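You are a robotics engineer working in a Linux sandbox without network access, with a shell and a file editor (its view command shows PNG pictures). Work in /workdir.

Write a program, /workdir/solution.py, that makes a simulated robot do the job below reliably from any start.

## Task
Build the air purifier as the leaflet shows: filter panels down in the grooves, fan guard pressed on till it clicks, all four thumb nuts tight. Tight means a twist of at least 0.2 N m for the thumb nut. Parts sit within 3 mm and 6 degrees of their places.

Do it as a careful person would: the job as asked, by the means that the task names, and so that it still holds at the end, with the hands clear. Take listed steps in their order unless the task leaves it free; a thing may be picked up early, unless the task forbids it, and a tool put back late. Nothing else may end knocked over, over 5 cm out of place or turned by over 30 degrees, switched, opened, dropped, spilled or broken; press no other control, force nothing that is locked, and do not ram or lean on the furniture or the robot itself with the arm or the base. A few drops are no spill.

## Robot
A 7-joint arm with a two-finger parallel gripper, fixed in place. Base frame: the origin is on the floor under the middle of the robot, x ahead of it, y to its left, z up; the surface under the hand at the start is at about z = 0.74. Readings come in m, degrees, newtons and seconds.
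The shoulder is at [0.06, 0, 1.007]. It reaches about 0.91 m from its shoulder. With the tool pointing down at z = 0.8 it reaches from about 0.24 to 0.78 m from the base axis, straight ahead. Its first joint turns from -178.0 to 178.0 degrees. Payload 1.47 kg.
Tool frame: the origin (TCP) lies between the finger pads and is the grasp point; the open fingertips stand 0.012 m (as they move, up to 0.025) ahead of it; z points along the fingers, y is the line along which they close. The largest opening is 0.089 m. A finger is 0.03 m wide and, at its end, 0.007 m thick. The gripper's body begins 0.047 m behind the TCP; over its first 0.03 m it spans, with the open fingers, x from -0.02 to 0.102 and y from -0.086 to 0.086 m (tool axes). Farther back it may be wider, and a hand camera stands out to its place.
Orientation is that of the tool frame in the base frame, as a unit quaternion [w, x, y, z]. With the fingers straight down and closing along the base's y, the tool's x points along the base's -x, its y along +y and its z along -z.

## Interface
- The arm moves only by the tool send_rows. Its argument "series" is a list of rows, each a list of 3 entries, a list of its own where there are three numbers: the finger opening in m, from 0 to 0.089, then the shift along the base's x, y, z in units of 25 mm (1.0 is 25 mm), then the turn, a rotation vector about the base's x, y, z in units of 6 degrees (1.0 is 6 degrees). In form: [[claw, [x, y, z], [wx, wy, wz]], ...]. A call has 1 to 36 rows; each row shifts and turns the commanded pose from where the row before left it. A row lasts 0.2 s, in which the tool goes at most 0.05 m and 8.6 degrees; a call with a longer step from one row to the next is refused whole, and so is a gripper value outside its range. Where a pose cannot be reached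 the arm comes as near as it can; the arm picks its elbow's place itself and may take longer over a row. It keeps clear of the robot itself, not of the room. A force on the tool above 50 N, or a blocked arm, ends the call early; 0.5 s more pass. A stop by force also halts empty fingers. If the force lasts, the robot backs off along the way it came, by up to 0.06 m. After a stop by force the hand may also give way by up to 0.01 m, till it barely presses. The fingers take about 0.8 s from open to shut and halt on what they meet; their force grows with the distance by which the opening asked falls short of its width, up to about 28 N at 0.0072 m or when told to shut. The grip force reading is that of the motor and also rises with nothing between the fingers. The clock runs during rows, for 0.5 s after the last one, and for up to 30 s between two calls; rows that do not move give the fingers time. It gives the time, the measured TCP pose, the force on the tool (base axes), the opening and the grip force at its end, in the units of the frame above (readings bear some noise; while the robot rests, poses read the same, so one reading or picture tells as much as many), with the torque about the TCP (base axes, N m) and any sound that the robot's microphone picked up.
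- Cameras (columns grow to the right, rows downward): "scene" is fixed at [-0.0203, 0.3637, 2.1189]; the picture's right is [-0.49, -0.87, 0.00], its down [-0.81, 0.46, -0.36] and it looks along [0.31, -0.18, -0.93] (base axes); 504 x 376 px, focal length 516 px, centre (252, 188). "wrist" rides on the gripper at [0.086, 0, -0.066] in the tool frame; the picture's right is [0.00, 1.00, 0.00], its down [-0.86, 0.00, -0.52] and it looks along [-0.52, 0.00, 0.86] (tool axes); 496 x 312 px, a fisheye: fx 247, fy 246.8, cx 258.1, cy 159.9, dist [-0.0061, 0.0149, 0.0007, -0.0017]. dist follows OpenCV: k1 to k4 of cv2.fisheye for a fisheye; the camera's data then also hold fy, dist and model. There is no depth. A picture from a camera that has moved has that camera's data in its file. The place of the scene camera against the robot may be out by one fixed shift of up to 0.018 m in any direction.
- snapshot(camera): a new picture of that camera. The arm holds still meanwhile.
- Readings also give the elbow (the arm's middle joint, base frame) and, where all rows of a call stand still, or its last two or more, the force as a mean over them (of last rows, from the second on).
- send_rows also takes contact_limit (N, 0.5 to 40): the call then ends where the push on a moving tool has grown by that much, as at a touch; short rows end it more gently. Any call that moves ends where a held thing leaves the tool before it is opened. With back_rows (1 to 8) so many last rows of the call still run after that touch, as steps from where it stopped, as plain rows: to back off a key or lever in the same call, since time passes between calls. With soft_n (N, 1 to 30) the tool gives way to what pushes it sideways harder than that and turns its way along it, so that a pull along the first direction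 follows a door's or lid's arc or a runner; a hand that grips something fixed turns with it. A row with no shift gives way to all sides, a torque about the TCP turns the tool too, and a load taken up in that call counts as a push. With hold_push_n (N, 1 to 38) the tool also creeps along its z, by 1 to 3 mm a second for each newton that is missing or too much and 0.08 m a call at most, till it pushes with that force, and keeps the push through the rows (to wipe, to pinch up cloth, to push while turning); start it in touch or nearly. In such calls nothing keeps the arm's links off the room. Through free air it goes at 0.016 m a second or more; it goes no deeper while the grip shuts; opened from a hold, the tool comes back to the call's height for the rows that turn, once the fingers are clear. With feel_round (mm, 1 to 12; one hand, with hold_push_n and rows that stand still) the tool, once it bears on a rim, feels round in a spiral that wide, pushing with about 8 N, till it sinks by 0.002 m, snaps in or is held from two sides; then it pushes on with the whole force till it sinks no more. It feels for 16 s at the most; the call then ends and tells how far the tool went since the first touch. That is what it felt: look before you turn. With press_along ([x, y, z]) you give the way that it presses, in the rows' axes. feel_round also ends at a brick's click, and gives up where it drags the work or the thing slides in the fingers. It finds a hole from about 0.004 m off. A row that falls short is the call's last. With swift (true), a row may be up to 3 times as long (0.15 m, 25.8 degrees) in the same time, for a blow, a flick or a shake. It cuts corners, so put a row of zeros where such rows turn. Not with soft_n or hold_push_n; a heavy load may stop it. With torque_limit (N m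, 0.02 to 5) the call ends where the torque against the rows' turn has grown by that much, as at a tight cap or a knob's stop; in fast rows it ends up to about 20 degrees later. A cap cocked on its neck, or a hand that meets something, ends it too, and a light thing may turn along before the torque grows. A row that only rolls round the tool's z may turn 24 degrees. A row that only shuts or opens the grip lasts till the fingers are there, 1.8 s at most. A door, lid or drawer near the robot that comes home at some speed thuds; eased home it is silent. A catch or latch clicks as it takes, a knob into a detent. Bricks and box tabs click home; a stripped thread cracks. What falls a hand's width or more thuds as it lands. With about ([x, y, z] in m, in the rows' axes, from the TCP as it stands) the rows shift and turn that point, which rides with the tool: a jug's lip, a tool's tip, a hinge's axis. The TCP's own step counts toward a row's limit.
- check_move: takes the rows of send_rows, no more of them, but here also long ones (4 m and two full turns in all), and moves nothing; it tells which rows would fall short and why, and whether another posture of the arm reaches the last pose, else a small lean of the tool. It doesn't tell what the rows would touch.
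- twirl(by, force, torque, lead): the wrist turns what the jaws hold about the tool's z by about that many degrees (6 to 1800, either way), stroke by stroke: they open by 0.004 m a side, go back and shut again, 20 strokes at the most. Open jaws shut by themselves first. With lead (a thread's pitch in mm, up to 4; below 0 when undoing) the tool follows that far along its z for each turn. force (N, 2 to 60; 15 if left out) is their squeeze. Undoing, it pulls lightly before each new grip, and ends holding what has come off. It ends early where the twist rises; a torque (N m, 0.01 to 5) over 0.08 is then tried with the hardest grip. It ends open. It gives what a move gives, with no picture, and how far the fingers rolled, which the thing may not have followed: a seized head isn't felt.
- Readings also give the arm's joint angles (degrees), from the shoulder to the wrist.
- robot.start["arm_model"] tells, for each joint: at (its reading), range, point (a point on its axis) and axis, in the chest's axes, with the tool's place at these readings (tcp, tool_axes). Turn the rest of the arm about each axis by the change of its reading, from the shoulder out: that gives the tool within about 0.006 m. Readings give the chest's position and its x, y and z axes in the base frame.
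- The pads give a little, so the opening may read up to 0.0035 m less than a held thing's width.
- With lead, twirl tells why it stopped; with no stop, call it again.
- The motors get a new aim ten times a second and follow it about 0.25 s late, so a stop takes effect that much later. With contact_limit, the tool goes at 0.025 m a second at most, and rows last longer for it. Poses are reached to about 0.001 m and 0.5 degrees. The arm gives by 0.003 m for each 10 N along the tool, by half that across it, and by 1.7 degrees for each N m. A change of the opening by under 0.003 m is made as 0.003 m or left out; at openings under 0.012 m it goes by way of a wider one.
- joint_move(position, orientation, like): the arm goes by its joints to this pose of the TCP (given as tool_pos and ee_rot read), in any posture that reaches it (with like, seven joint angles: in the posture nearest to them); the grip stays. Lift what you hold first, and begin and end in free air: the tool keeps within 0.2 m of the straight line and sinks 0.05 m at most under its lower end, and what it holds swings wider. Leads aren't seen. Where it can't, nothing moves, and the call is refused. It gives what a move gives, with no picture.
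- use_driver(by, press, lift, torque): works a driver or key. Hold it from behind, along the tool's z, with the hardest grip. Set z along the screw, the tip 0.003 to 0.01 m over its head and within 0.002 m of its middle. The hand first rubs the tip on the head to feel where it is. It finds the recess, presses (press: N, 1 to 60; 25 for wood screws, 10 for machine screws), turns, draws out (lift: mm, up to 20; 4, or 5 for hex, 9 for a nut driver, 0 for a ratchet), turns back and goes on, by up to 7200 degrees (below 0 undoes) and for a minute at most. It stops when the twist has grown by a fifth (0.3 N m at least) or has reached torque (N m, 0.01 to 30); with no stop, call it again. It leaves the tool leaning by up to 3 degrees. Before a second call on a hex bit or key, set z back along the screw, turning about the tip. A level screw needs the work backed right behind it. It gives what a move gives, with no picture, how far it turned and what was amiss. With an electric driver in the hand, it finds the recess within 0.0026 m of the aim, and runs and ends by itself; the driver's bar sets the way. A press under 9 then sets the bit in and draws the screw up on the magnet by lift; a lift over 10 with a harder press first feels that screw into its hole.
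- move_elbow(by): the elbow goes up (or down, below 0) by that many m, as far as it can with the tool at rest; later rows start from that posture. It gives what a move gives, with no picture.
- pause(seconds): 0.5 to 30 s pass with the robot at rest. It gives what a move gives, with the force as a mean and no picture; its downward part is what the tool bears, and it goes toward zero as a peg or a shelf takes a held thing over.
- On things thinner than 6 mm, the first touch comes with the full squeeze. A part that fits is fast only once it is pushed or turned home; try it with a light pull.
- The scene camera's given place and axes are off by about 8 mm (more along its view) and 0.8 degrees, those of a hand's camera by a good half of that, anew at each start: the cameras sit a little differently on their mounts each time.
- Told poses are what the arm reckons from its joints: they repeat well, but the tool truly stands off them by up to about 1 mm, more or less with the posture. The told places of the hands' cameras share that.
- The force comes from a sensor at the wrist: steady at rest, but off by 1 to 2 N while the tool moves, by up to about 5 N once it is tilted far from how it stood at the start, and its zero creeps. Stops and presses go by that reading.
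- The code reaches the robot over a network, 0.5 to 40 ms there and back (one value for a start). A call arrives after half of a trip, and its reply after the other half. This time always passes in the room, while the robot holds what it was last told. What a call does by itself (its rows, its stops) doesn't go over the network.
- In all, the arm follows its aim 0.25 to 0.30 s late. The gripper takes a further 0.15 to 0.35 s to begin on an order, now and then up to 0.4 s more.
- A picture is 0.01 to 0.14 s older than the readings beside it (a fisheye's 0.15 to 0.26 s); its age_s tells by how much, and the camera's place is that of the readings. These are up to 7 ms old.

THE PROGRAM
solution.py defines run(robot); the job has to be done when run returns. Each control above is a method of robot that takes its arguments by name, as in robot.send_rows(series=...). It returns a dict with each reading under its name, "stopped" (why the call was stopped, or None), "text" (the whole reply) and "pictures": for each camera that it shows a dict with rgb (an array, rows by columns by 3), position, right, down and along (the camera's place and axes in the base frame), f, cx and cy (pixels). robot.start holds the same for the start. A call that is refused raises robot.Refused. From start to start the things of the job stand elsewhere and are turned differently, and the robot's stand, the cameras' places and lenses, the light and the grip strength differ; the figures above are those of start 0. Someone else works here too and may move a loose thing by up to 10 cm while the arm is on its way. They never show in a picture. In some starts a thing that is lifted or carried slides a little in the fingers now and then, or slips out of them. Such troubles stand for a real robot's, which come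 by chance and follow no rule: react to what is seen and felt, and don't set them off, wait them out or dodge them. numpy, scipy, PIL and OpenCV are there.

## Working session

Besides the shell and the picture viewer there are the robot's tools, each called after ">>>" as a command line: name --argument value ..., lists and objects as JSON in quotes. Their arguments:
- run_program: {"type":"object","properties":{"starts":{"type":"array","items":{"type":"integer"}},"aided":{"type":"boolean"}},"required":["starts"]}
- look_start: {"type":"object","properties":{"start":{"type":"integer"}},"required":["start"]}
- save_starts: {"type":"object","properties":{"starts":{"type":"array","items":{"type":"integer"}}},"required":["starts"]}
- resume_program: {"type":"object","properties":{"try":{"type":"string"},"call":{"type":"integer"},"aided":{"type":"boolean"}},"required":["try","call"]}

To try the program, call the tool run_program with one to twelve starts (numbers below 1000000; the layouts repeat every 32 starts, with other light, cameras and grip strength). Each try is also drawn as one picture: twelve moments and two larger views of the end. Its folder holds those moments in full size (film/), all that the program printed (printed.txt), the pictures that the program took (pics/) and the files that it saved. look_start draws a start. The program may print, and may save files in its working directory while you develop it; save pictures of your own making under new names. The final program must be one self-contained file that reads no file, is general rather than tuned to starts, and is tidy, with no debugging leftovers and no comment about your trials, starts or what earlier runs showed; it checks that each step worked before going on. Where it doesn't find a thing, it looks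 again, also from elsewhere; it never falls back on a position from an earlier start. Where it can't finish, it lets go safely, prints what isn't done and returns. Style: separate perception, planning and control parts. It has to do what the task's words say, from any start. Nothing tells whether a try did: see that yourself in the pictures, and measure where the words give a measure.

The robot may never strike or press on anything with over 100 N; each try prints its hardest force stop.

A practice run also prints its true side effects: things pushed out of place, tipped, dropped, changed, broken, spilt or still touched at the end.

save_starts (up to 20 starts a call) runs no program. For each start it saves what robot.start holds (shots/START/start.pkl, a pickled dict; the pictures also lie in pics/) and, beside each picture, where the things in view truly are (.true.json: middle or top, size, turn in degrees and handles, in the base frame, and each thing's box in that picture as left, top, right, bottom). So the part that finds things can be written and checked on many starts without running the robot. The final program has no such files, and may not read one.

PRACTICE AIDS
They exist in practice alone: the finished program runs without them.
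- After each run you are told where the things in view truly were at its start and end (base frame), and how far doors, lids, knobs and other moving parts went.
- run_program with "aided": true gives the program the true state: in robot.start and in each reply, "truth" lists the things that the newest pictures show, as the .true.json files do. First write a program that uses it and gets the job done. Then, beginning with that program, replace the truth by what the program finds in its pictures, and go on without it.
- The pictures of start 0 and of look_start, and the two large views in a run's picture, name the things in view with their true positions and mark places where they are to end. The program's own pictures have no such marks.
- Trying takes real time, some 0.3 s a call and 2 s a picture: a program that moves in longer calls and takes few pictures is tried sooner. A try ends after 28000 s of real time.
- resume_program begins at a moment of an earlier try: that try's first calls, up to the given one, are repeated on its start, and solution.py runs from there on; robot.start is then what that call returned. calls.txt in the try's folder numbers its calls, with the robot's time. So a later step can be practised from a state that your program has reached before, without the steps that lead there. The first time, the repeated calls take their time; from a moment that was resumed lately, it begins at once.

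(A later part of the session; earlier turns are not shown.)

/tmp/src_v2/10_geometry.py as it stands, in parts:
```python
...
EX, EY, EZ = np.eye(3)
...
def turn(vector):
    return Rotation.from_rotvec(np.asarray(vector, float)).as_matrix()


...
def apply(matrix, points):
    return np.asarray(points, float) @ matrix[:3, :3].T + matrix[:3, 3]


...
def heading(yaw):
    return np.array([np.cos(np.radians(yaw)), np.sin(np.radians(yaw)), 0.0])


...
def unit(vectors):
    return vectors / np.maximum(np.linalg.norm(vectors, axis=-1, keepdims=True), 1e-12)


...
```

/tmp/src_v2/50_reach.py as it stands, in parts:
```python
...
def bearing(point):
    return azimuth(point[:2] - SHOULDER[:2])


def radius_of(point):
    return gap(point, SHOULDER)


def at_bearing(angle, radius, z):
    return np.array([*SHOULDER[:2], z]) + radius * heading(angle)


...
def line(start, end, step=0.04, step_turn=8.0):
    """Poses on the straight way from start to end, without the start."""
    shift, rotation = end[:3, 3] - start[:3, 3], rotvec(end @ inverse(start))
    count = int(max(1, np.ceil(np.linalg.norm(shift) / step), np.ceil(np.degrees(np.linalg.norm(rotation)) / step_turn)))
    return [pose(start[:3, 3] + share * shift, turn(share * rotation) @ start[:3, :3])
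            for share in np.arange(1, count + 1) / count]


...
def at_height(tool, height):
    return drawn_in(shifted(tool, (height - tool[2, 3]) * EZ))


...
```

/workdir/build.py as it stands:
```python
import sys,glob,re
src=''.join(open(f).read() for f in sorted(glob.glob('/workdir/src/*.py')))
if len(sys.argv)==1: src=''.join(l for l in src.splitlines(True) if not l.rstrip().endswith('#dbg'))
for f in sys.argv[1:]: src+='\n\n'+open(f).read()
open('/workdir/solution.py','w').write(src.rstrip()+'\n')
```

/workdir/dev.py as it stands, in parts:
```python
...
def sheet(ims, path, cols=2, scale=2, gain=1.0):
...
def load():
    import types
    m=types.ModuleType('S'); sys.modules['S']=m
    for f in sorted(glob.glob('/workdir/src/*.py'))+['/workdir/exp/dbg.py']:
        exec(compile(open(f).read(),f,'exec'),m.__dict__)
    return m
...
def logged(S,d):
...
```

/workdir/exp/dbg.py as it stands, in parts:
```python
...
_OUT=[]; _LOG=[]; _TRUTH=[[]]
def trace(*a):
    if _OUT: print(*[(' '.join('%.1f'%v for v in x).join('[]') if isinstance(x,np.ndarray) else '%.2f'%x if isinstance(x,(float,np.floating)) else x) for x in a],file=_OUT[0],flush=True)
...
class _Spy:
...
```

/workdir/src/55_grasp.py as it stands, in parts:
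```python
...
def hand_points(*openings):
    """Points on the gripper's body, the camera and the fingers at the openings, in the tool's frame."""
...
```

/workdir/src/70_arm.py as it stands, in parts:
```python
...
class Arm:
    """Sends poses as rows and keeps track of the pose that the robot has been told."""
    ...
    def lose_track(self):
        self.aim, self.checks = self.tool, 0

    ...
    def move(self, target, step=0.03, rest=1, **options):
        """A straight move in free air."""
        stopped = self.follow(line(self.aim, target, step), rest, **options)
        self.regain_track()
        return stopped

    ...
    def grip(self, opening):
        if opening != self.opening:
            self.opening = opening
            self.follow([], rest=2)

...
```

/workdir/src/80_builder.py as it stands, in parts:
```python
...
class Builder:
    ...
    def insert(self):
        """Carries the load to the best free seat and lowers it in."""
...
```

>>> run_program --starts '[14,15,33,35,36,41]' --aided true

```text
start 14: the program ran to its end; ended at 978 s after 405 calls; force stops 0; side effects: none; picture: runs/019_start14/film.png
truly, at the start (base frame, m): purifier base middle [0.461, 0.223, 0.807], turned -24.0 degrees; corner post middle [0.549, 0.665, 0.785], turned 50.0 degrees; corner post middle [0.485, 0.622, 0.785], turned -30.0 degrees; corner post middle [0.371, 0.592, 0.785], turned 167.0 degrees; corner post middle [0.614, 0.654, 0.785], turned -109.0 degrees; filter panel middle [0.448, 0.463, 0.794], turned -91.0 degrees; filter panel middle [0.508, 0.463, 0.794], turned -91.0 degrees; filter panel middle [0.568, 0.462, 0.794], turned -91.0 degrees; filter panel middle [0.628, 0.461, 0.794], turned -91.0 degrees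; fan deck middle [0.578, -0.086, 0.755], turned -103.0 degrees; fan unit middle [0.381, 0.026, 0.756], turned -99.0 degrees; fan guard middle [0.356, -0.133, 0.766], turned -70.0 degrees; thumb nut middle [0.527, -0.285, 0.748], turned -97.0 degrees; thumb nut middle [0.465, -0.249, 0.748], turned -131.0 degrees; thumb nut middle [0.727, -0.116, 0.748], turned 81.0 degrees; thumb nut middle [0.688, -0.29, 0.748], turned -82.0 degrees
truly, at the end (base frame, m): purifier base middle [0.461, 0.224, 0.807], turned -24.0 degrees; corner post middle [0.374, 0.19, 0.81], turned 66.0 degrees; corner post middle [0.484, 0.554, 0.76], turned 89.0 degrees; corner post middle [0.428, 0.31, 0.81], turned -114.0 degrees; corner post middle [0.548, 0.257, 0.81], turned -24.0 degrees; filter panel middle [0.441, 0.461, 0.795], turned -91.0 degrees; filter panel middle [0.507, 0.461, 0.794], turned -90.0 degrees; filter panel middle [0.568, 0.462, 0.794], turned -91.0 degrees; filter panel middle [0.628, 0.461, 0.794], turned -91.0 degrees; fan deck middle [0.578, -0.086, 0.755], turned -103.0 degrees; fan unit middle [0.381, 0.026, 0.756], turned -99.0 degrees; fan guard middle [0.356, -0.133, 0.766], turned -70.0 degrees; thumb nut middle [0.527, -0.285, 0.748], turned -97.0 degrees; thumb nut middle [0.465, -0.249, 0.748], turned -131.0 degrees; thumb nut middle [0.727, -0.116, 0.748], turned 81.0 degrees; thumb nut middle [0.688, -0.29, 0.748], turned -82.0 degrees
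Stopped: no post can be reached
Not done: corner posts, filter panels, fan deck, fan unit, fan guard, thumb nuts

start 15: the program ran to its end; ended at 915 s after 387 calls; force stops 0; side effects: none; picture: runs/019_start15/film.png
truly, at the start (base frame, m): purifier base middle [0.341, 0.035, 0.807], turned 118.0 degrees; corner post middle [0.455, 0.357, 0.785], turned -42.0 degrees; corner post middle [0.265, 0.373, 0.785], turned -174.0 degrees; corner post middle [0.567, 0.371, 0.785], turned -147.0 degrees; corner post middle [0.509, 0.204, 0.785], turned -107.0 degrees; filter panel middle [0.265, 0.25, 0.794], turned -88.0 degrees; filter panel middle [0.325, 0.252, 0.794], turned -88.0 degrees; filter panel middle [0.385, 0.254, 0.794], turned -88.0 degrees; filter panel middle [0.445, 0.256, 0.794], turned -88.0 degrees; fan deck middle [0.476, -0.185, 0.755], turned -85.0 degrees; fan unit middle [0.542, 0.043, 0.756], turned -72.0 degrees; fan guard middle [0.286, -0.292, 0.766], turned 88.0 degrees; thumb nut middle [0.437, -0.416, 0.748], turned -5.0 degrees; thumb nut middle [0.454, -0.354, 0.748], turned -75.0 degrees; thumb nut middle [0.305, -0.153, 0.748], turned 101.0 degrees; thumb nut middle [0.712, -0.212, 0.748], turned 19.0 degrees
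truly, at the end (base frame, m): purifier base middle [0.341, 0.035, 0.807], turned 118.0 degrees; corner post middle [0.395, 0.167, 0.785], turned -53.0 degrees; corner post middle [0.368, 0.125, 0.81], turned 119.0 degrees; corner post middle [0.548, 0.274, 0.754], turned 14.0 degrees; corner post middle [0.252, 0.061, 0.81], turned -62.0 degrees; filter panel middle [0.265, 0.25, 0.794], turned -88.0 degrees; filter panel middle [0.325, 0.252, 0.794], turned -88.0 degrees; filter panel middle [0.385, 0.254, 0.794], turned -88.0 degrees; filter panel middle [0.445, 0.256, 0.794], turned -88.0 degrees; fan deck middle [0.476, -0.185, 0.755], turned -85.0 degrees; fan unit middle [0.542, 0.043, 0.756], turned -72.0 degrees; fan guard middle [0.286, -0.292, 0.766], turned 88.0 degrees; thumb nut middle [0.437, -0.416, 0.748], turned -5.0 degrees; thumb nut middle [0.454, -0.354, 0.748], turned -75.0 degrees; thumb nut middle [0.305, -0.153, 0.748], turned 101.0 degrees; thumb nut middle [0.712, -0.212, 0.748], turned 19.0 degrees
Stopped: no post can be reached
Not done: corner posts, filter panels, fan deck, fan unit, fan guard, thumb nuts

start 33: the program ran to its end; ended at 2467 s after 950 calls; force stops 0; side effects: none; picture: runs/019_start33/film.png
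truly, at the start (base frame, m): purifier base middle [0.508, 0.08, 0.807], turned 98.0 degrees; corner post middle [0.319, 0.155, 0.785], turned 122.0 degrees; corner post middle [0.738, 0.352, 0.785], turned 138.0 degrees; corner post middle [0.383, 0.541, 0.785], turned 52.0 degrees; corner post middle [0.451, 0.482, 0.785], turned -85.0 degrees; filter panel middle [0.401, 0.375, 0.794], turned -122.0 degrees; filter panel middle [0.452, 0.344, 0.794], turned -122.0 degrees; filter panel middle [0.503, 0.312, 0.794], turned -122.0 degrees; filter panel middle [0.554, 0.28, 0.794], turned -122.0 degrees; fan deck middle [0.544, -0.135, 0.755], turned -87.0 degrees; fan unit middle [0.377, -0.079, 0.756], turned -90.0 degrees; fan guard middle [0.34, -0.22, 0.766], turned -117.0 degrees; thumb nut middle [0.6, -0.317, 0.748], turned 97.0 degrees; thumb nut middle [0.525, -0.27, 0.748], turned -73.0 degrees; thumb nut middle [0.543, -0.332, 0.748], turned -148.0 degrees; thumb nut middle [0.399, -0.365, 0.748], turned 176.0 degrees
truly, at the end (base frame, m): purifier base middle [0.507, 0.08, 0.807], turned 98.0 degrees; corner post middle [0.433, 0.137, 0.81], turned 98.0 degrees; filter panel middle [0.442, 0.072, 0.809], turned -82.0 degrees; fan deck middle [0.507, 0.08, 0.87], turned -83.0 degrees; fan unit middle [0.507, 0.08, 0.881], turned -54.0 degrees; fan guard middle [0.507, 0.08, 0.891], turned -59.0 degrees; thumb nut middle [0.433, 0.136, 0.871], turned 100.0 degrees; thumb nut middle [0.575, -0.049, 0.748], turned -44.0 degrees; thumb nut middle [0.451, 0.005, 0.871], turned -128.0 degrees; thumb nut middle [0.582, 0.023, 0.871], turned -139.0 degrees; leaflet middle [0.777, 0.069, 0.873], turned -83.0 degrees; filter holder middle [0.477, 0.328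, 0.754], turned -122.0 degrees
Stopped: the fingers did not get round the nut
Not done: thumb nuts

start 35: the program ran to its end; ended at 951 s after 378 calls; force stops 0; side effects: none; picture: runs/019_start35/film.png
truly, at the start (base frame, m): purifier base middle [0.369, 0.086, 0.807], turned 89.0 degrees; corner post middle [0.328, 0.348, 0.785], turned -61.0 degrees; corner post middle [0.716, 0.355, 0.785], turned 74.0 degrees; corner post middle [0.537, 0.398, 0.785], turned 73.0 degrees; corner post middle [0.62, 0.41, 0.785], turned 96.0 degrees; filter panel middle [0.42, 0.283, 0.794], turned -96.0 degrees; filter panel middle [0.479, 0.276, 0.794], turned -96.0 degrees; filter panel middle [0.539, 0.27, 0.794], turned -96.0 degrees; filter panel middle [0.599, 0.263, 0.794], turned -96.0 degrees; fan deck middle [0.526, -0.131, 0.755], turned -58.0 degrees; fan unit middle [0.549, 0.114, 0.756], turned -57.0 degrees; fan guard middle [0.323, -0.216, 0.766], turned 10.0 degrees; thumb nut middle [0.463, -0.467, 0.748], turned -143.0 degrees; thumb nut middle [0.333, -0.396, 0.748], turned 93.0 degrees; thumb nut middle [0.528, -0.478, 0.748], turned -7.0 degrees; thumb nut middle [0.509, -0.376, 0.748], turned -108.0 degrees
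truly, at the end (base frame, m): purifier base middle [0.369, 0.086, 0.807], turned 89.0 degrees; corner post middle [0.434, 0.018, 0.81], turned -92.0 degrees; corner post middle [0.436, 0.15, 0.81], turned -1.0 degrees; corner post middle [0.501, 0.197, 0.767], turned 152.0 degrees; corner post middle [0.301, 0.02, 0.81], turned 89.0 degrees; filter panel middle [0.42, 0.283, 0.794], turned -96.0 degrees; filter panel middle [0.473, 0.277, 0.795], turned -96.0 degrees; filter panel middle [0.545, 0.27, 0.795], turned -96.0 degrees; filter panel middle [0.599, 0.263, 0.794], turned -96.0 degrees; fan deck middle [0.526, -0.131, 0.755], turned -58.0 degrees; fan unit middle [0.549, 0.114, 0.756], turned -57.0 degrees; fan guard middle [0.323, -0.216, 0.766], turned 10.0 degrees; thumb nut middle [0.463, -0.467, 0.748], turned -143.0 degrees; thumb nut middle [0.333, -0.396, 0.748], turned 93.0 degrees; thumb nut middle [0.528, -0.478, 0.748], turned -7.0 degrees; thumb nut middle [0.509, -0.376, 0.748], turned -108.0 degrees
Stopped: no post can be reached
Not done: corner posts, filter panels, fan deck, fan unit, fan guard, thumb nuts

start 36: the program ran to its end; ended at 1091 s after 520 calls; force stops 0; side effects: none; picture: runs/019_start36/film.png
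truly, at the start (base frame, m): purifier base middle [0.456, 0.021, 0.807], turned -91.0 degrees; corner post middle [0.443, 0.368, 0.785], turned -116.0 degrees; corner post middle [0.257, 0.349, 0.785], turned -179.0 degrees; corner post middle [0.563, 0.435, 0.785], turned 39.0 degrees; corner post middle [0.244, 0.244, 0.785], turned -69.0 degrees; filter panel middle [0.343, 0.219, 0.794], turned -98.0 degrees; filter panel middle [0.402, 0.211, 0.794], turned -98.0 degrees; filter panel middle [0.462, 0.202, 0.794], turned -98.0 degrees; filter panel middle [0.521, 0.194, 0.794], turned -98.0 degrees; fan deck middle [0.488, -0.211, 0.755], turned -95.0 degrees; fan unit middle [0.277, -0.068, 0.756], turned -9.0 degrees; fan guard middle [0.33, -0.396, 0.766], turned -178.0 degrees; thumb nut middle [0.682, -0.34, 0.748], turned -72.0 degrees; thumb nut middle [0.298, -0.278, 0.748], turned -125.0 degrees; thumb nut middle [0.634, -0.374, 0.748], turned -6.0 degrees; thumb nut middle [0.497, -0.34, 0.748], turned 94.0 degrees
truly, at the end (base frame, m): purifier base middle [0.456, 0.02, 0.807], turned -91.0 degrees; corner post middle [0.485, 0.159, 0.795], turned 170.0 degrees; corner post middle [0.388, -0.043, 0.81], turned 89.0 degrees; corner post middle [0.52, -0.047, 0.81], turned -1.0 degrees; corner post middle [0.524, 0.085, 0.81], turned -91.0 degrees; filter panel middle [0.343, 0.219, 0.794], turned -98.0 degrees; filter panel middle [0.402, 0.211, 0.794], turned -98.0 degrees; filter panel middle [0.455, 0.203, 0.795], turned -98.0 degrees; filter panel middle [0.527, 0.193, 0.795], turned -98.0 degrees; fan deck middle [0.488, -0.211, 0.755], turned -95.0 degrees; fan unit middle [0.277, -0.068, 0.756], turned -9.0 degrees; fan guard middle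 [0.33, -0.396, 0.766], turned -178.0 degrees; thumb nut middle [0.682, -0.34, 0.748], turned -72.0 degrees; thumb nut middle [0.298, -0.278, 0.748], turned -125.0 degrees; thumb nut middle [0.634, -0.374, 0.748], turned -6.0 degrees; thumb nut middle [0.497, -0.34, 0.748], turned 94.0 degrees
Stopped: no post was found
Not done: corner posts, filter panels, fan deck, fan unit, fan guard, thumb nuts

start 41: the program ran to its end; ended at 1038 s after 412 calls; force stops 0; side effects: none; picture: runs/019_start41/film.png
truly, at the start (base frame, m): purifier base middle [0.478, 0.077, 0.807], turned 8.0 degrees; corner post middle [0.365, 0.383, 0.785], turned 160.0 degrees; corner post middle [0.62, 0.373, 0.785], turned 164.0 degrees; corner post middle [0.513, 0.382, 0.785], turned 60.0 degrees; corner post middle [0.597, 0.427, 0.785], turned 6.0 degrees; filter panel middle [0.322, 0.269, 0.794], turned -94.0 degrees; filter panel middle [0.382, 0.265, 0.794], turned -94.0 degrees; filter panel middle [0.442, 0.261, 0.794], turned -94.0 degrees; filter panel middle [0.502, 0.257, 0.794], turned -94.0 degrees; fan deck middle [0.551, -0.216, 0.755], turned -88.0 degrees; fan unit middle [0.354, -0.127, 0.756], turned 83.0 degrees; fan guard middle [0.347, -0.27, 0.766], turned -80.0 degrees; thumb nut middle [0.689, -0.372, 0.748], turned 146.0 degrees; thumb nut middle [0.538, -0.369, 0.748], turned 36.0 degrees; thumb nut middle [0.654, -0.441, 0.748], turned 22.0 degrees; thumb nut middle [0.708, -0.237, 0.748], turned -78.0 degrees
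truly, at the end (base frame, m): purifier base middle [0.478, 0.077, 0.807], turned 8.0 degrees; corner post middle [0.553, 0.094, 0.779], turned -162.0 degrees; corner post middle [0.62, 0.373, 0.785], turned 164.0 degrees; corner post middle [0.513, 0.382, 0.785], turned 60.0 degrees; corner post middle [0.597, 0.427, 0.785], turned 6.0 degrees; filter panel middle [0.322, 0.269, 0.794], turned -94.0 degrees; filter panel middle [0.382, 0.265, 0.794], turned -94.0 degrees; filter panel middle [0.442, 0.261, 0.794], turned -94.0 degrees; filter panel middle [0.502, 0.257, 0.794], turned -94.0 degrees; fan deck middle [0.551, -0.216, 0.755], turned -88.0 degrees; fan unit middle [0.354, -0.127, 0.756], turned 83.0 degrees; fan guard middle [0.347, -0.27, 0.766], turned -80.0 degrees; thumb nut middle [0.689, -0.372, 0.748], turned 146.0 degrees; thumb nut middle [0.538, -0.369, 0.748], turned 36.0 degrees; thumb nut middle [0.654, -0.441, 0.748], turned 22.0 degrees; thumb nut middle [0.708, -0.237, 0.748], turned -78.0 degrees
Stopped: no post can be reached
Not done: corner posts, filter panels, fan deck, fan unit, fan guard, thumb nuts
```

```bash
cd /workdir && for s in 14 15 35 36 41; do echo == $s; grep -E "FORCED|MISHAP|examined|^post|still" runs/019_start$s/out.txt | cut -c1-130 | uniq | head -12; done; python - <<'E'
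import dev,numpy as np
S=dev.load(); ims=[]
for s in (14,15,35,36,41):
    V=dev.logged(S,f'019_start{s}'); cs=sorted(V); ims+=[V[cs[-6]].rgb,V[cs[-2]].rgb] if s!=36 else [V[cs[22]].rgb,V[cs[24]].rgb]
dev.sheet(ims,'o.png',cols=3,scale=1)
E
```

```text
== 14
post 0.61 [371.8 591.1 740.0] tilt 0.00 lean [-0.0 -0.0 0.0]
FORCED DROP post 8 27 [400.7 517.8 792.8]
MISHAP the post has slipped out of the fingers
 examined post 1 [401.4 520.3 785.9] vs truth 0.4 -0.7 0.9 yaw 0.3 tilt 0.0/0
post 0.75 [401.4 520.3 740.9] tilt 0.00 lean [0.0 -0.0 0.0]
post 1.50 [485.2 621.2 740.0] tilt 0.00 lean [12.9 -7.6 0.0]
FORCED DROP post 13 41 [511.6 546.4 868.1]
MISHAP the post has slipped out of the fingers
post 4.16 [549.8 664.2 740.0] tilt 0.00 lean [23.1 -19.1 0.0]
post 11.80 [614.4 653.6 740.0] tilt 0.00 lean [52.1 -17.7 0.0]
post 0.62 [625.0 200.0 740.0] tilt 0.00 lean [0.0 -0.0 0.0]
 examined post 1 [483.6 552.7 758.4] vs truth -0.4 -1.3 -1.6 yaw 0.5 tilt 82.6/83
== 15
post 0.60 [565.7 371.1 740.0] tilt 0.00 lean [-0.0 0.0 0.0]
FORCED DROP post 17 29 [483.4 240.7 867.5]
MISHAP the post has slipped out of the fingers
post 0.60 [453.8 357.5 740.0] tilt 0.00 lean [-0.0 0.0 0.0]
FORCED DROP post 18 24 [394.7 166.0 863.3]
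MISHAP the post has slipped out of the fingers
post 0.61 [265.4 373.2 740.0] tilt 0.00 lean [0.0 0.0 -0.0]
post 0.61 [507.9 204.3 740.0] tilt 0.00 lean [0.0 0.0 -0.0]
 examined post 1 [547.9 273.8 754.3] vs truth -0.1 -0.2 0.3 yaw 0.2 tilt 90.0/90
post 50 [504.2 262.7 754.3] tilt 90.00 lean None
MISHAP no post can be reached
 examined post 1 [547.9 273.7 754.3] vs truth -0.1 -0.3 0.3 yaw 0.2 tilt 90.0/90
== 35
post 0.60 [327.8 348.0 740.0] tilt 0.00 lean [0.0 -0.0 0.0]
FORCED DROP post 30 31 [433.8 18.5 898.3]
MISHAP the post has slipped out of the fingers
post 0.61 [535.9 398.9 740.0] tilt 0.00 lean [0.0 0.0 -0.0]
FORCED DROP post 17 37 [488.6 217.9 862.1]
MISHAP the post has slipped out of the fingers
post 0.87 [619.9 411.0 740.0] tilt 0.00 lean [0.5 -5.0 0.0]
post 1.86 [716.6 356.8 740.0] tilt 0.00 lean [19.2 -5.7 0.0]
 examined post 1 [500.9 196.9 767.5] vs truth -0.1 -0.1 0.5 yaw 25.1 tilt 102.8/79
post 50 [508.7 240.2 777.5] tilt 102.82 lean None
MISHAP no post can be reached
 examined post 1 [500.9 196.9 767.5] vs truth -0.1 -0.1 0.5 yaw 25.2 tilt 102.8/79
== 36
post 0.60 [561.5 436.1 740.0] tilt 0.00 lean [0.0 -0.0 0.0]
FORCED DROP post 15 40 [600.2 196.3 762.9]
still held
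MISHAP the post did not go in
 examined post 1 [357.2 -152.4 785.2] vs truth -0.8 -0.4 0.2 yaw -0.3 tilt 0.0/0
post 0.60 [357.2 -152.4 740.1] tilt 0.00 lean [0.0 0.0 -0.0]
post 0.60 [441.0 368.5 740.0] tilt 0.00 lean [-0.0 0.0 0.0]
FORCED DROP post 18 36 [474.2 168.0 863.1]
MISHAP the post has slipped out of the fingers
post 0.60 [254.5 349.8 740.0] tilt 0.00 lean [0.0 0.0 -0.0]
post 0.61 [243.0 243.8 740.0] tilt 0.00 lean [0.0 0.0 -0.0]
 examined post 0 [218.8 36.2 766.0] vs truth -169.2 79.2 -44.0 yaw 2.4 tilt 68.5/0
== 41
post 0.60 [364.6 383.2 740.0] tilt 0.00 lean [0.0 -0.0 0.0]
FORCED DROP post 31 33 [550.9 40.1 898.0]
MISHAP the post has slipped out of the fingers
 examined post 1 [553.4 94.6 778.9] vs truth 0.4 0.6 -0.1 yaw -10.2 tilt 90.0/90
post -50 [559.5 50.0 778.9] tilt 90.00 lean None
MISHAP no post can be reached
 examined post 1 [553.3 94.7 778.8] vs truth 0.3 0.7 -0.2 yaw -10.2 tilt 90.0/90
post -50 [559.4 50.0 778.8] tilt 90.00 lean None
MISHAP no post can be reached
 examined post 1 [553.4 94.5 778.9] vs truth 0.4 0.5 -0.1 yaw -10.1 tilt 90.0/90
post -50 [559.6 49.9 778.9] tilt 90.00 lean None
MISHAP no post can be reached
```

View /workdir/o.png

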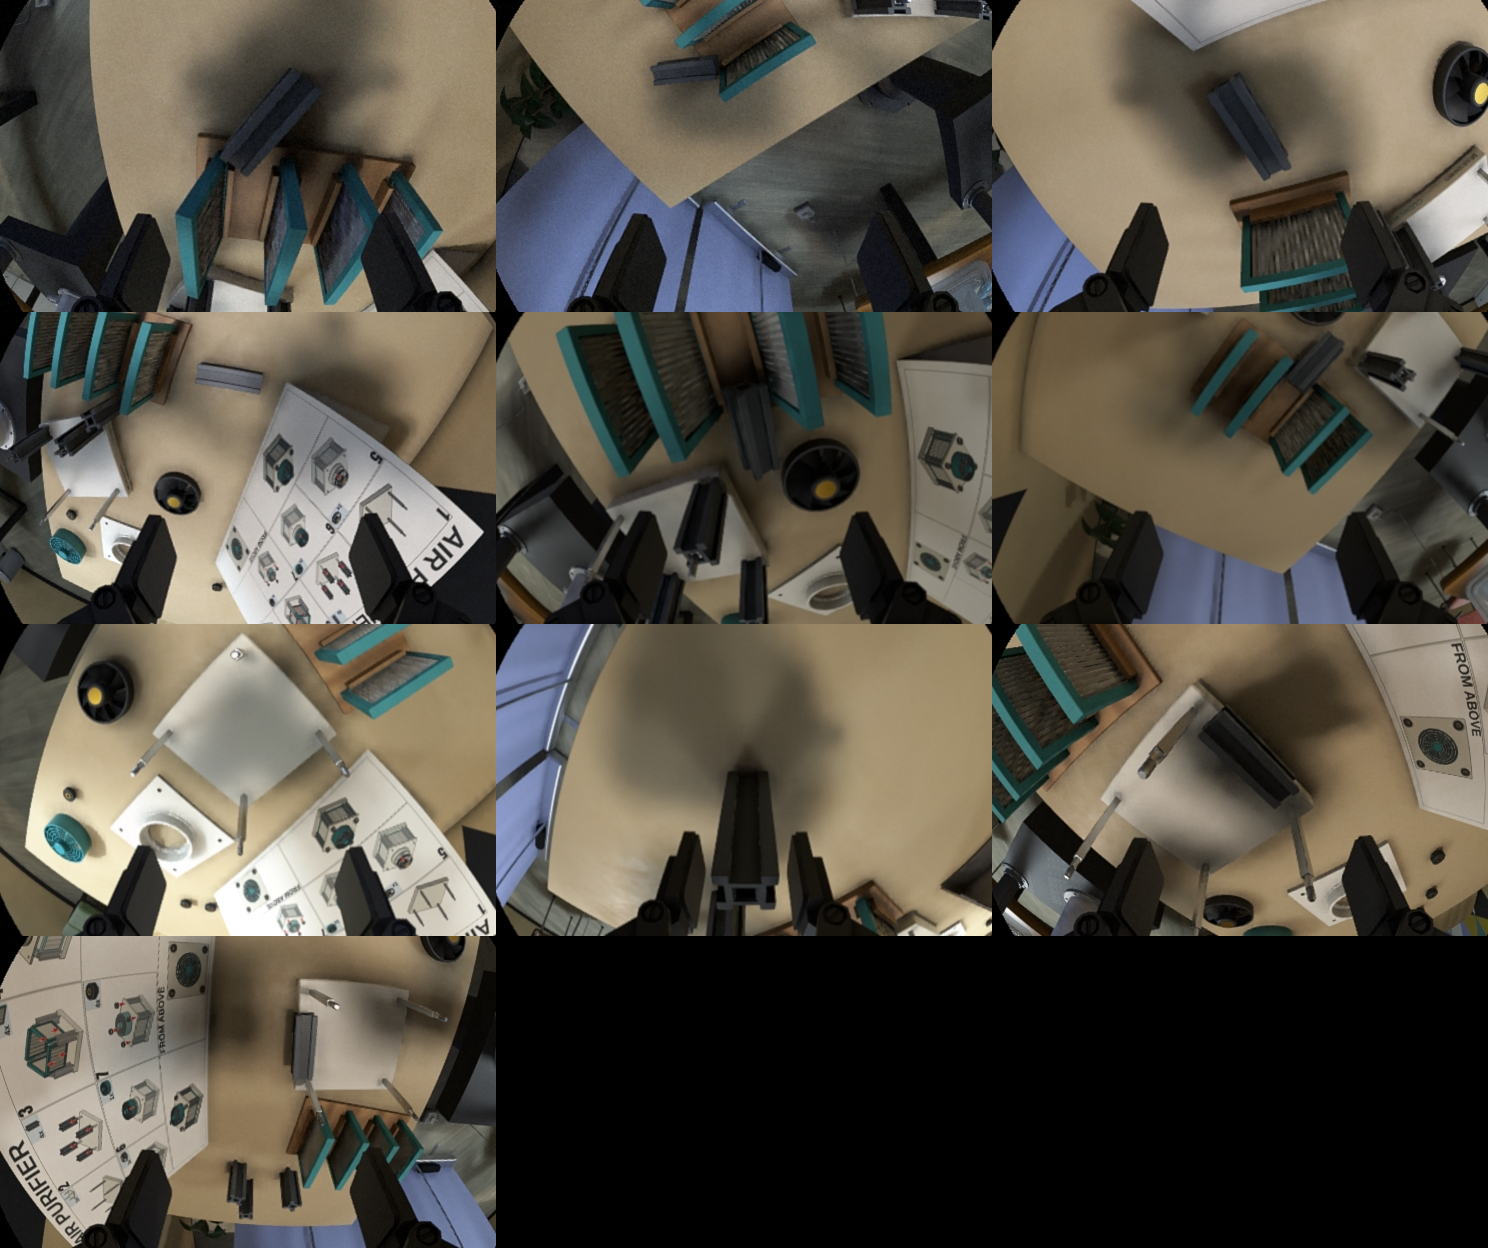

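```bash
cd /workdir && grep -E "FORCED|MISHAP|examined|^(post|nut|deck|fan|guard)|still|put down" runs/019_start33/out.txt | cut -c1-125 | uniq | head -70
```

```text
MISHAP the base was not found
post 0.60 [318.6 154.2 740.0] tilt 0.00 lean [0.0 -0.0 0.0]
FORCED DROP post 20 28 [478.7 106.2 898.0]
MISHAP the post has slipped out of the fingers
 examined post 1 [478.2 106.0 810.0] vs truth 0.2 0.0 0.0 yaw 0.4 tilt 0.0/0
post -99.19 [478.2 106.0 765.0] tilt 0.00 lean [0.0 -0.0 0.0]
post 0.60 [381.3 542.7 740.0] tilt 0.00 lean [-0.0 -0.0 0.0]
FORCED DROP post 33 47 [500.9 152.6 863.4]
MISHAP the post has slipped out of the fingers
 examined post 1 [499.8 151.3 809.8] vs truth -0.2 0.3 -0.2 yaw -0.5 tilt 0.0/0
post -99.40 [499.8 151.3 764.7] tilt 0.00 lean [0.0 0.0 -0.0]
post 0.62 [449.5 483.3 740.0] tilt 0.00 lean [-0.0 0.0 0.0]
post 8.27 [736.8 353.2 740.0] tilt 0.00 lean [11.1 -10.1 0.0]
deck 0.00 [544.8 -135.1 740.0] tilt 0.00 lean [-0.0 -0.0 0.0]
FORCED DROP deck 10 22 [544.8 -97.2 883.0]
MISHAP the deck has slipped out of the fingers
 examined deck 1 [550.8 -97.7 754.4] vs truth -0.2 0.3 -0.6 yaw -0.2 tilt 0.0/0
deck 0.00 [550.8 -97.7 739.8] tilt 0.00 lean [0.0 -0.0 0.0]
fan 2.00 [375.9 -79.1 740.0] tilt 0.00 lean [0.0 -0.0 0.0]
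FORCED DROP fan 5 23 [376.3 -79.3 834.0]
MISHAP the fan has slipped out of the fingers
 examined fan 1 [375.7 -75.2 756.2] vs truth -0.3 -0.2 0.2 yaw 0.0 tilt 0.0/0
fan 0.60 [375.7 -75.2 739.6] tilt 0.00 lean [0.0 -0.0 0.0]
guard 0.00 [340.8 -218.9 740.0] tilt 0.00 lean [0.0 0.0 -0.0]
FORCED DROP guard 13 31 [454.6 -97.4 796.9]
MISHAP the guard has slipped out of the fingers
 examined guard 1 [449.1 -103.8 765.5] vs truth 0.1 0.2 -0.5 yaw 0.0 tilt 0.0/0
guard 0.00 [449.1 -103.8 740.2] tilt 0.00 lean [0.0 -0.0 0.0]
nut 6.00 [400.0 -365.5 740.0] tilt 0.00 lean [-0.0 0.0 0.0]
FORCED DROP nut 10 48 [471.7 -229.2 761.8]
MISHAP the nut has slipped out of the fingers
nut 6.00 [524.9 -269.2 740.0] tilt 0.00 lean [0.0 -0.0 0.0]
FORCED DROP nut 25 31 [584.1 -13.5 902.0]
MISHAP the nut has slipped out of the fingers
 examined nut 1 [473.5 -228.8 747.9] vs truth -0.5 0.2 -0.1 yaw 0.0 tilt 0.0/0
nut 6.00 [473.5 -228.8 739.9] tilt 0.00 lean [0.0 -0.0 0.0]
nut 6.00 [600.7 -316.9 740.0] tilt 0.00 lean [0.0 0.0 -0.0]
FORCED DROP nut 27 48 [563.1 -31.2 906.4]
MISHAP the nut has slipped out of the fingers
 examined nut 1 [531.7 -91.5 747.9] vs truth -0.3 0.5 -0.1 yaw 0.0 tilt 0.0/0
nut 6.00 [531.7 -91.5 739.9] tilt 0.00 lean [0.0 -0.0 0.0]
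nut 6.00 [543.9 -331.5 740.0] tilt 0.00 lean [0.0 0.0 -0.0]
 examined nut 1 [579.7 -10.8 748.5] vs truth -0.3 0.2 0.5 yaw 0.0 tilt 0.0/0
nut 18.95 [579.7 -10.8 740.5] tilt 0.00 lean [29.7 4.5 -0.0]
 put down #623 t1714 z32.3 off[0.3 0.2 0.0] F[0.4 -0.7 0.5] w26.4 j[-20 34 3 46] stopped in row 9: touch 
 examined nut 1 [575.2 -48.9 747.8] vs truth 0.2 0.1 -0.2 yaw 0.0 tilt 0.0/0
nut 8.20 [575.2 -48.9 739.8] tilt 0.00 lean [0.0 0.0 -0.0]
MISHAP the fingers did not get round the nut
 examined nut 1 [575.3 -48.8 748.0] vs truth 0.3 0.2 0.0 yaw 0.0 tilt 0.0/0
nut 8.20 [575.3 -48.8 740.0] tilt 0.00 lean [-0.0 -0.0 0.0]
MISHAP the fingers did not get round the nut
 examined nut 1 [575.2 -48.9 748.1] vs truth 0.2 0.1 0.1 yaw 0.0 tilt 0.0/0
nut 8.20 [575.2 -48.9 740.1] tilt 0.00 lean [-0.0 -0.0 0.0]
MISHAP the fingers did not get round the nut
 examined nut 1 [575.2 -48.9 748.0] vs truth 0.2 0.1 -0.0 yaw 0.0 tilt 0.0/0
nut 8.20 [575.2 -48.9 740.0] tilt 0.00 lean [-0.0 -0.0 0.0]
MISHAP the fingers did not get round the nut
 examined nut 1 [575.2 -48.8 748.2] vs truth 0.2 0.2 0.2 yaw 0.0 tilt 0.0/0
nut 8.20 [575.2 -48.8 740.2] tilt 0.00 lean [-0.0 -0.0 0.0]
MISHAP the fingers did not get round the nut
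 examined nut 1 [575.3 -48.9 748.1] vs truth 0.3 0.1 0.1 yaw 0.0 tilt 0.0/0
nut 8.20 [575.3 -48.9 740.1] tilt 0.00 lean [-0.0 -0.0 0.0]
MISHAP the fingers did not get round the nut
 examined nut 1 [575.3 -48.9 748.0] vs truth 0.3 0.1 -0.0 yaw 0.0 tilt 0.0/0
nut 8.20 [575.3 -48.9 740.0] tilt 0.00 lean [-0.0 -0.0 0.0]
MISHAP the fingers did not get round the nut
 examined nut 1 [575.1 -48.9 747.9] vs truth 0.1 0.1 -0.1 yaw 0.0 tilt 0.0/0
nut 8.20 [575.1 -48.9 739.9] tilt 0.00 lean [-0.0 -0.0 0.0]
MISHAP the fingers did not get round the nut
 examined nut 1 [575.1 -48.9 748.0] vs truth 0.1 0.1 0.0 yaw 0.0 tilt 0.0/0
```

```bash
cd /workdir && grep -n -m1 -B12 "did not get round" runs/019_start33/out.txt | grep -v anyhow | cut -c1-170; head -24 runs/019_start33/out.txt | grep -v " go " | cut -c1-150;  python - <<'E'
import dev,numpy as np
S=dev.load(); V=dev.logged(S,'019_start33'); cs=sorted(V)
c=[c for c in cs if c>623][:8]; print(c)
dev.sheet([V[c[4]].rgb,V[cs[1]].rgb,V[cs[2]].rgb,V[cs[3]].rgb],'o.png',cols=2,scale=1)
E
```

```text
1182- examined nut 1 [575.2 -48.9 747.8] vs truth 0.2 0.1 -0.2 yaw 0.0 tilt 0.0/0
1183-nut 8.20 [575.2 -48.9 739.8] tilt 0.00 lean [0.0 0.0 -0.0]
1184- go #637 t1750 z55.2 off[0.4 0.1 0.3] F[0.6 -0.4 0.0] w42.2 j[-3 23 -2 78]  
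1185-  confirm nut 0.92 78 [0.1 0.2 -0.0 -0.0 0.0 -0.0] vs truth 0.3 0.2 -0.2 yaw 0.0 tilt 0.0/0
1186- down #640 t1752 z40.7 off[0.2 0.3 0.0] F[0.4 -0.1 0.2] w42.2 j[-3 24 -2 78] stopped in row 4: touch 
1187:MISHAP the fingers did not get round the nut
STEP post 0
 elbow [-112.0 -75.9 1238.0] -0.16
   now [-96.0 -68.8 1251.0] [0.2 -0.2 0.0 0.0 0.1 0.1]
    base 0.65 0.26 [506.8 76.4 740.0]
    base 0.22 0.18 [542.2 -186.6 740.0]
    base 0.19 0.14 [585.1 -117.8 740.0]
    base 0.19 0.24 [540.3 -122.1 740.0]
[628, 630, 632, 634, 638, 644, 646, 648]
```

View /workdir/o.png

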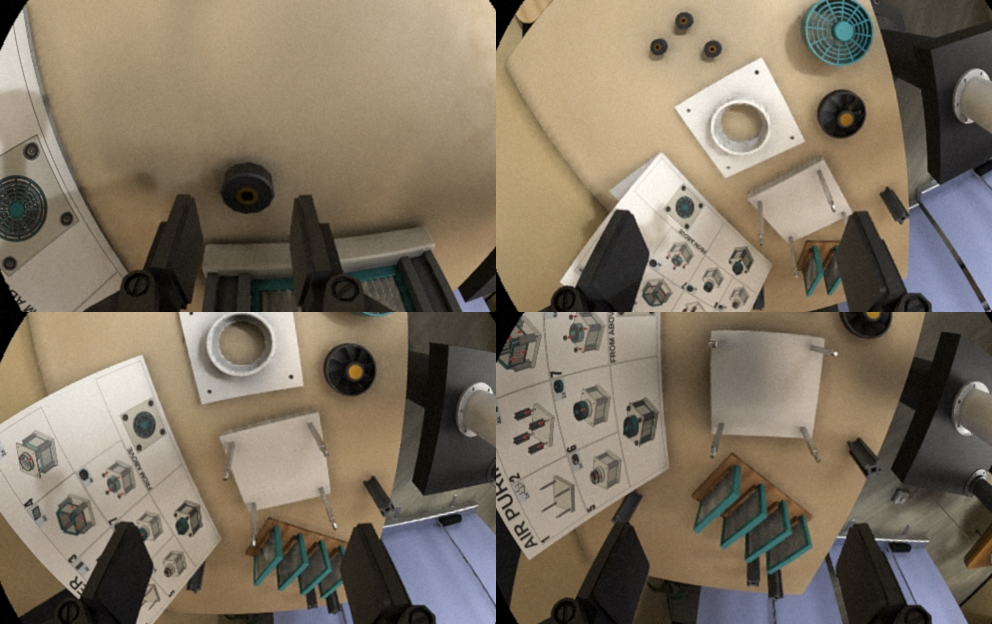

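```bash
cd /workdir && ls runs/019_start33/film runs/019_start33/pics | head -24 | tr '\n' ' '; python - <<'E'
import glob,cv2,numpy as np,dev
from PIL import Image
fs=sorted(glob.glob('runs/019_start33/film/*'))
ims=[np.array(Image.open(f).convert('RGB')) for f in fs]
print([i.shape for i in ims][:3])
dev.sheet([ims[k] for k in (3,6,8,9,10,11)],'o.png',cols=3,scale=1)
E
```

```text
runs/019_start33/film: 00_0s.png 01_49s.png 02_104s.png 03_191s.png 04_314s.png 05_518s.png 06_801s.png 07_997s.png 08_1266s.png 09_1663s.png 10_2047s.png 11_2467s.png  runs/019_start33/pics: 000_scene.json 000_scene.png 000_wrist.json 000_wrist.png 002_wrist.json 002_wrist.png 005_wrist.json 005_wrist.png 007_wrist.json [(400, 640, 3), (400, 640, 3), (400, 640, 3)]
```

View /workdir/o.png

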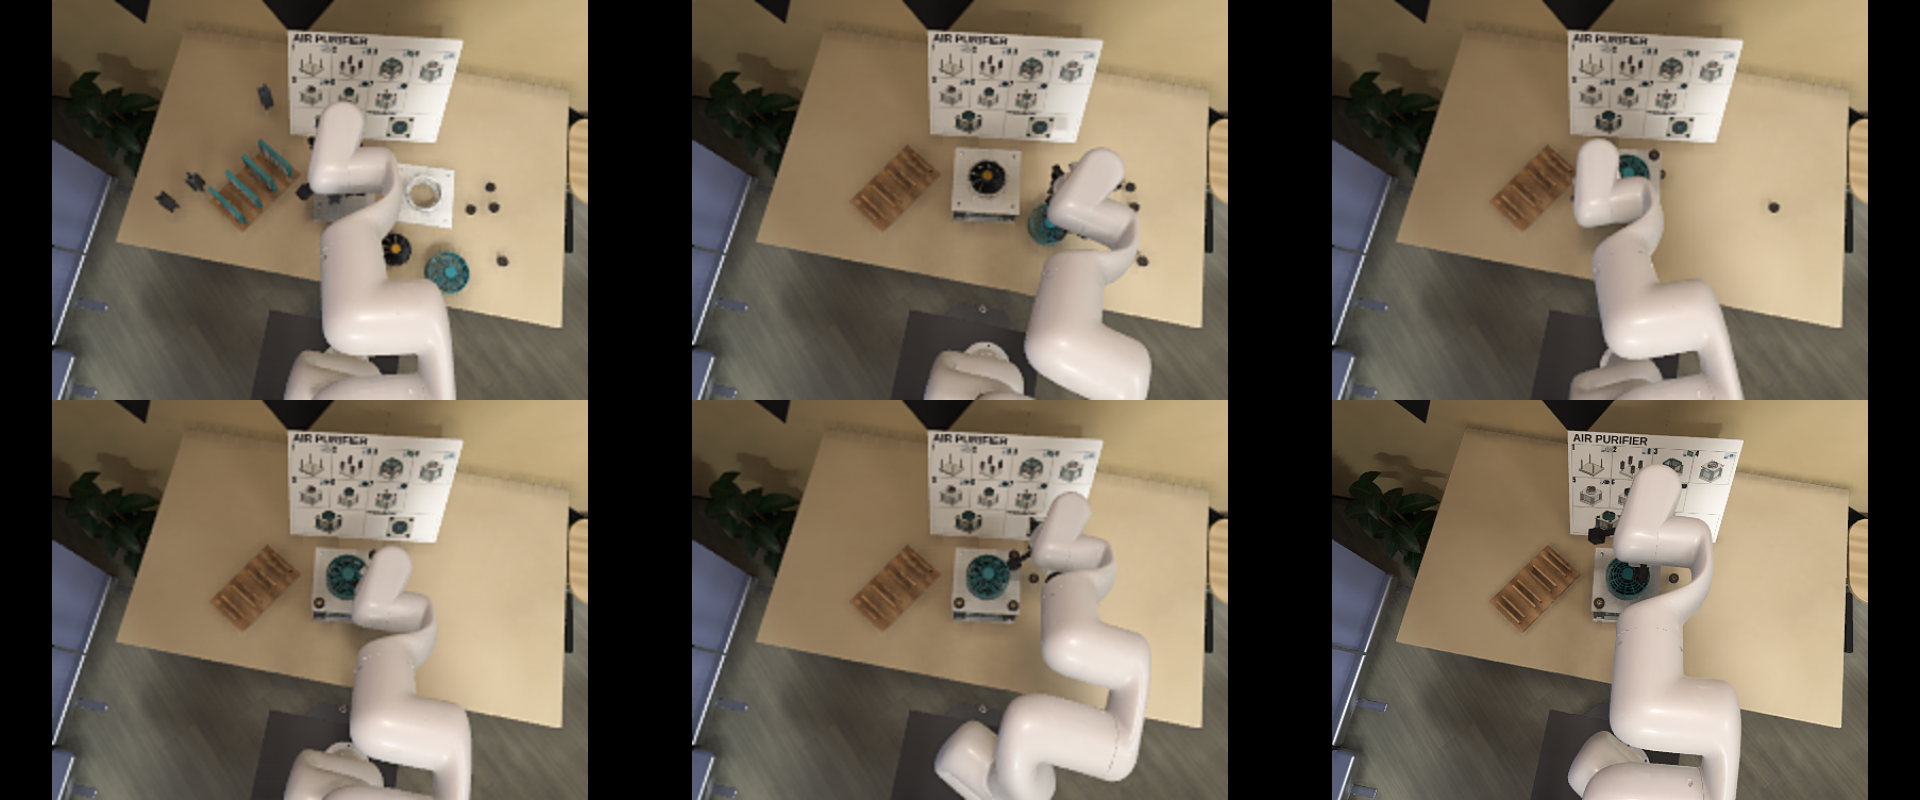

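```bash
cd /workdir && cat > exp/hand.py <<'E'
def run(robot):
    _OUT.append(open('out.txt','w')); robot=_Spy(robot); arm=Arm(robot); out=[]
    cam=np.array(robot.start['pictures']['scene']['position']); al=np.array(robot.start['pictures']['scene']['along'])
    P=cam+al*(cam[2]-1.40)/-al[2]; out_=heading(bearing(P)); P=at_bearing(bearing(P),max(radius_of(P),0.42),1.40)
    trace(cam,P)
    arm.move(at_height(arm.aim,1.15))
    v=unit(P-cam); z=unit(out_-v*(out_@v))
    for name,roll,ops in (('x',0,(0.089,0.044,0.028,0.005)),('y',90,(0.044,)),('xx',180,(0.044,))):
        x=-v; R=np.column_stack([x,np.cross(z,x),z])@turn(EZ*np.radians(roll if roll<100 else -90))
        q=Rotation.from_matrix(R).as_quat()
        try:
            arm.reading=robot.joint_move(position=P.tolist(),orientation=[q[3],*q[:3]]); arm.lose_track()
        except robot.Refused as e: trace(name,e); continue
        for o in ops:
            arm.grip(o); r=robot.snapshot(camera='scene'); out.append((name,o,arm.tool,r['pictures']['scene']))
    _pickle.dump(out,open('hand.pkl','wb'))
E
python build.py exp/dbg.py exp/hand.py
```

```text
(no output)
```

>>> run_program --starts '[0]' --aided true

```text
start 0: the program ran to its end; ended at 18 s after 14 calls; force stops 0; side effects: none; picture: runs/020_start0/film.png
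truly, at the start (base frame, m): purifier base middle [0.487, 0.154, 0.807], turned -38.0 degrees; corner post middle [0.445, 0.524, 0.785], turned -14.0 degrees; corner post middle [0.287, 0.484, 0.785], turned 28.0 degrees; corner post middle [0.331, 0.291, 0.785], turned -116.0 degrees; corner post middle [0.323, 0.384, 0.785], turned 175.0 degrees; filter panel middle [0.385, 0.398, 0.794], turned -85.0 degrees; filter panel middle [0.444, 0.403, 0.794], turned -85.0 degrees; filter panel middle [0.504, 0.409, 0.794], turned -85.0 degrees; filter panel middle [0.564, 0.415, 0.794], turned -85.0 degrees; fan deck middle [0.527, -0.08, 0.755], turned -88.0 degrees; fan unit middle [0.334, -0.064, 0.756], turned -102.0 degrees; fan guard middle [0.379, -0.255, 0.766], turned 118.0 degrees; thumb nut middle [0.54, -0.213, 0.748], turned -178.0 degrees; thumb nut middle [0.468, -0.408, 0.748], turned -112.0 degrees; thumb nut middle [0.49, -0.232, 0.748], turned -61.0 degrees; thumb nut middle [0.671, -0.304, 0.748], turned 95.0 degrees
truly, at the end (base frame, m): purifier base middle [0.487, 0.154, 0.807], turned -38.0 degrees; corner post middle [0.445, 0.524, 0.785], turned -14.0 degrees; corner post middle [0.287, 0.484, 0.785], turned 28.0 degrees; corner post middle [0.331, 0.291, 0.785], turned -116.0 degrees; corner post middle [0.323, 0.384, 0.785], turned 175.0 degrees; filter panel middle [0.385, 0.398, 0.794], turned -85.0 degrees; filter panel middle [0.444, 0.403, 0.794], turned -85.0 degrees; filter panel middle [0.504, 0.409, 0.794], turned -85.0 degrees; filter panel middle [0.564, 0.415, 0.794], turned -85.0 degrees; fan deck middle [0.527, -0.08, 0.755], turned -88.0 degrees; fan guard middle [0.379, -0.255, 0.766], turned 118.0 degrees; thumb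 nut middle [0.54, -0.213, 0.748], turned -178.0 degrees; thumb nut middle [0.468, -0.408, 0.748], turned -112.0 degrees; thumb nut middle [0.49, -0.232, 0.748], turned -61.0 degrees; thumb nut middle [0.671, -0.304, 0.748], turned 95.0 degrees
```

```bash
cd /workdir && cat runs/020_start0/out.txt; cat > tmp/hand.py <<'E'
import sys; sys.path.insert(0,'/workdir')
import pickle,dev,numpy as np,cv2
S=dev.load(); out=pickle.load(open('runs/020_start0/hand.pkl','rb')); ims=[]
for name,o,T,p in out:
    if o==0.005 or o==0.028: continue
    a=(1,2) if name=='x' else (0,2)
    u,v=np.meshgrid(np.arange(-130,130,.5),np.arange(-300,40,.5)); P=np.zeros(u.shape+(3,)); P[...,a[0]]=u/1000; P[...,2]=v/1000
    W=S.apply(T,P.reshape(-1,3))-p['position']; z=W@p['along']
    px=np.stack([p['cx']+p['f']*(W@p['right'])/z,p['cy']+p['f']*(W@p['down'])/z],-1).reshape(*u.shape,2).astype(np.float32)
    im=cv2.remap((255*(np.array(p['rgb'])/255.)**0.7).astype(np.uint8),px,None,cv2.INTER_CUBIC)
    for q in S.hand_points(o)*1000: cv2.circle(im,(int((q[a[0]]+130)*2),int((q[2]+300)*2)),1,(255,0,0),-1)
    for k in range(-100,101,20): cv2.line(im,((k+130)*2,660),((k+130)*2,680),(0,0,255),1)
    for k in range(-280,21,20): cv2.putText(im,str(k),(0,(k+300)*2+4),0,0.4,(0,0,255))
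    ims.append(im)
dev.sheet(ims,'o.png',cols=4,scale=1)
E
python tmp/hand.py
```

```text
[-0.0 0.4 2.1] [0.3 0.3 1.4]
```

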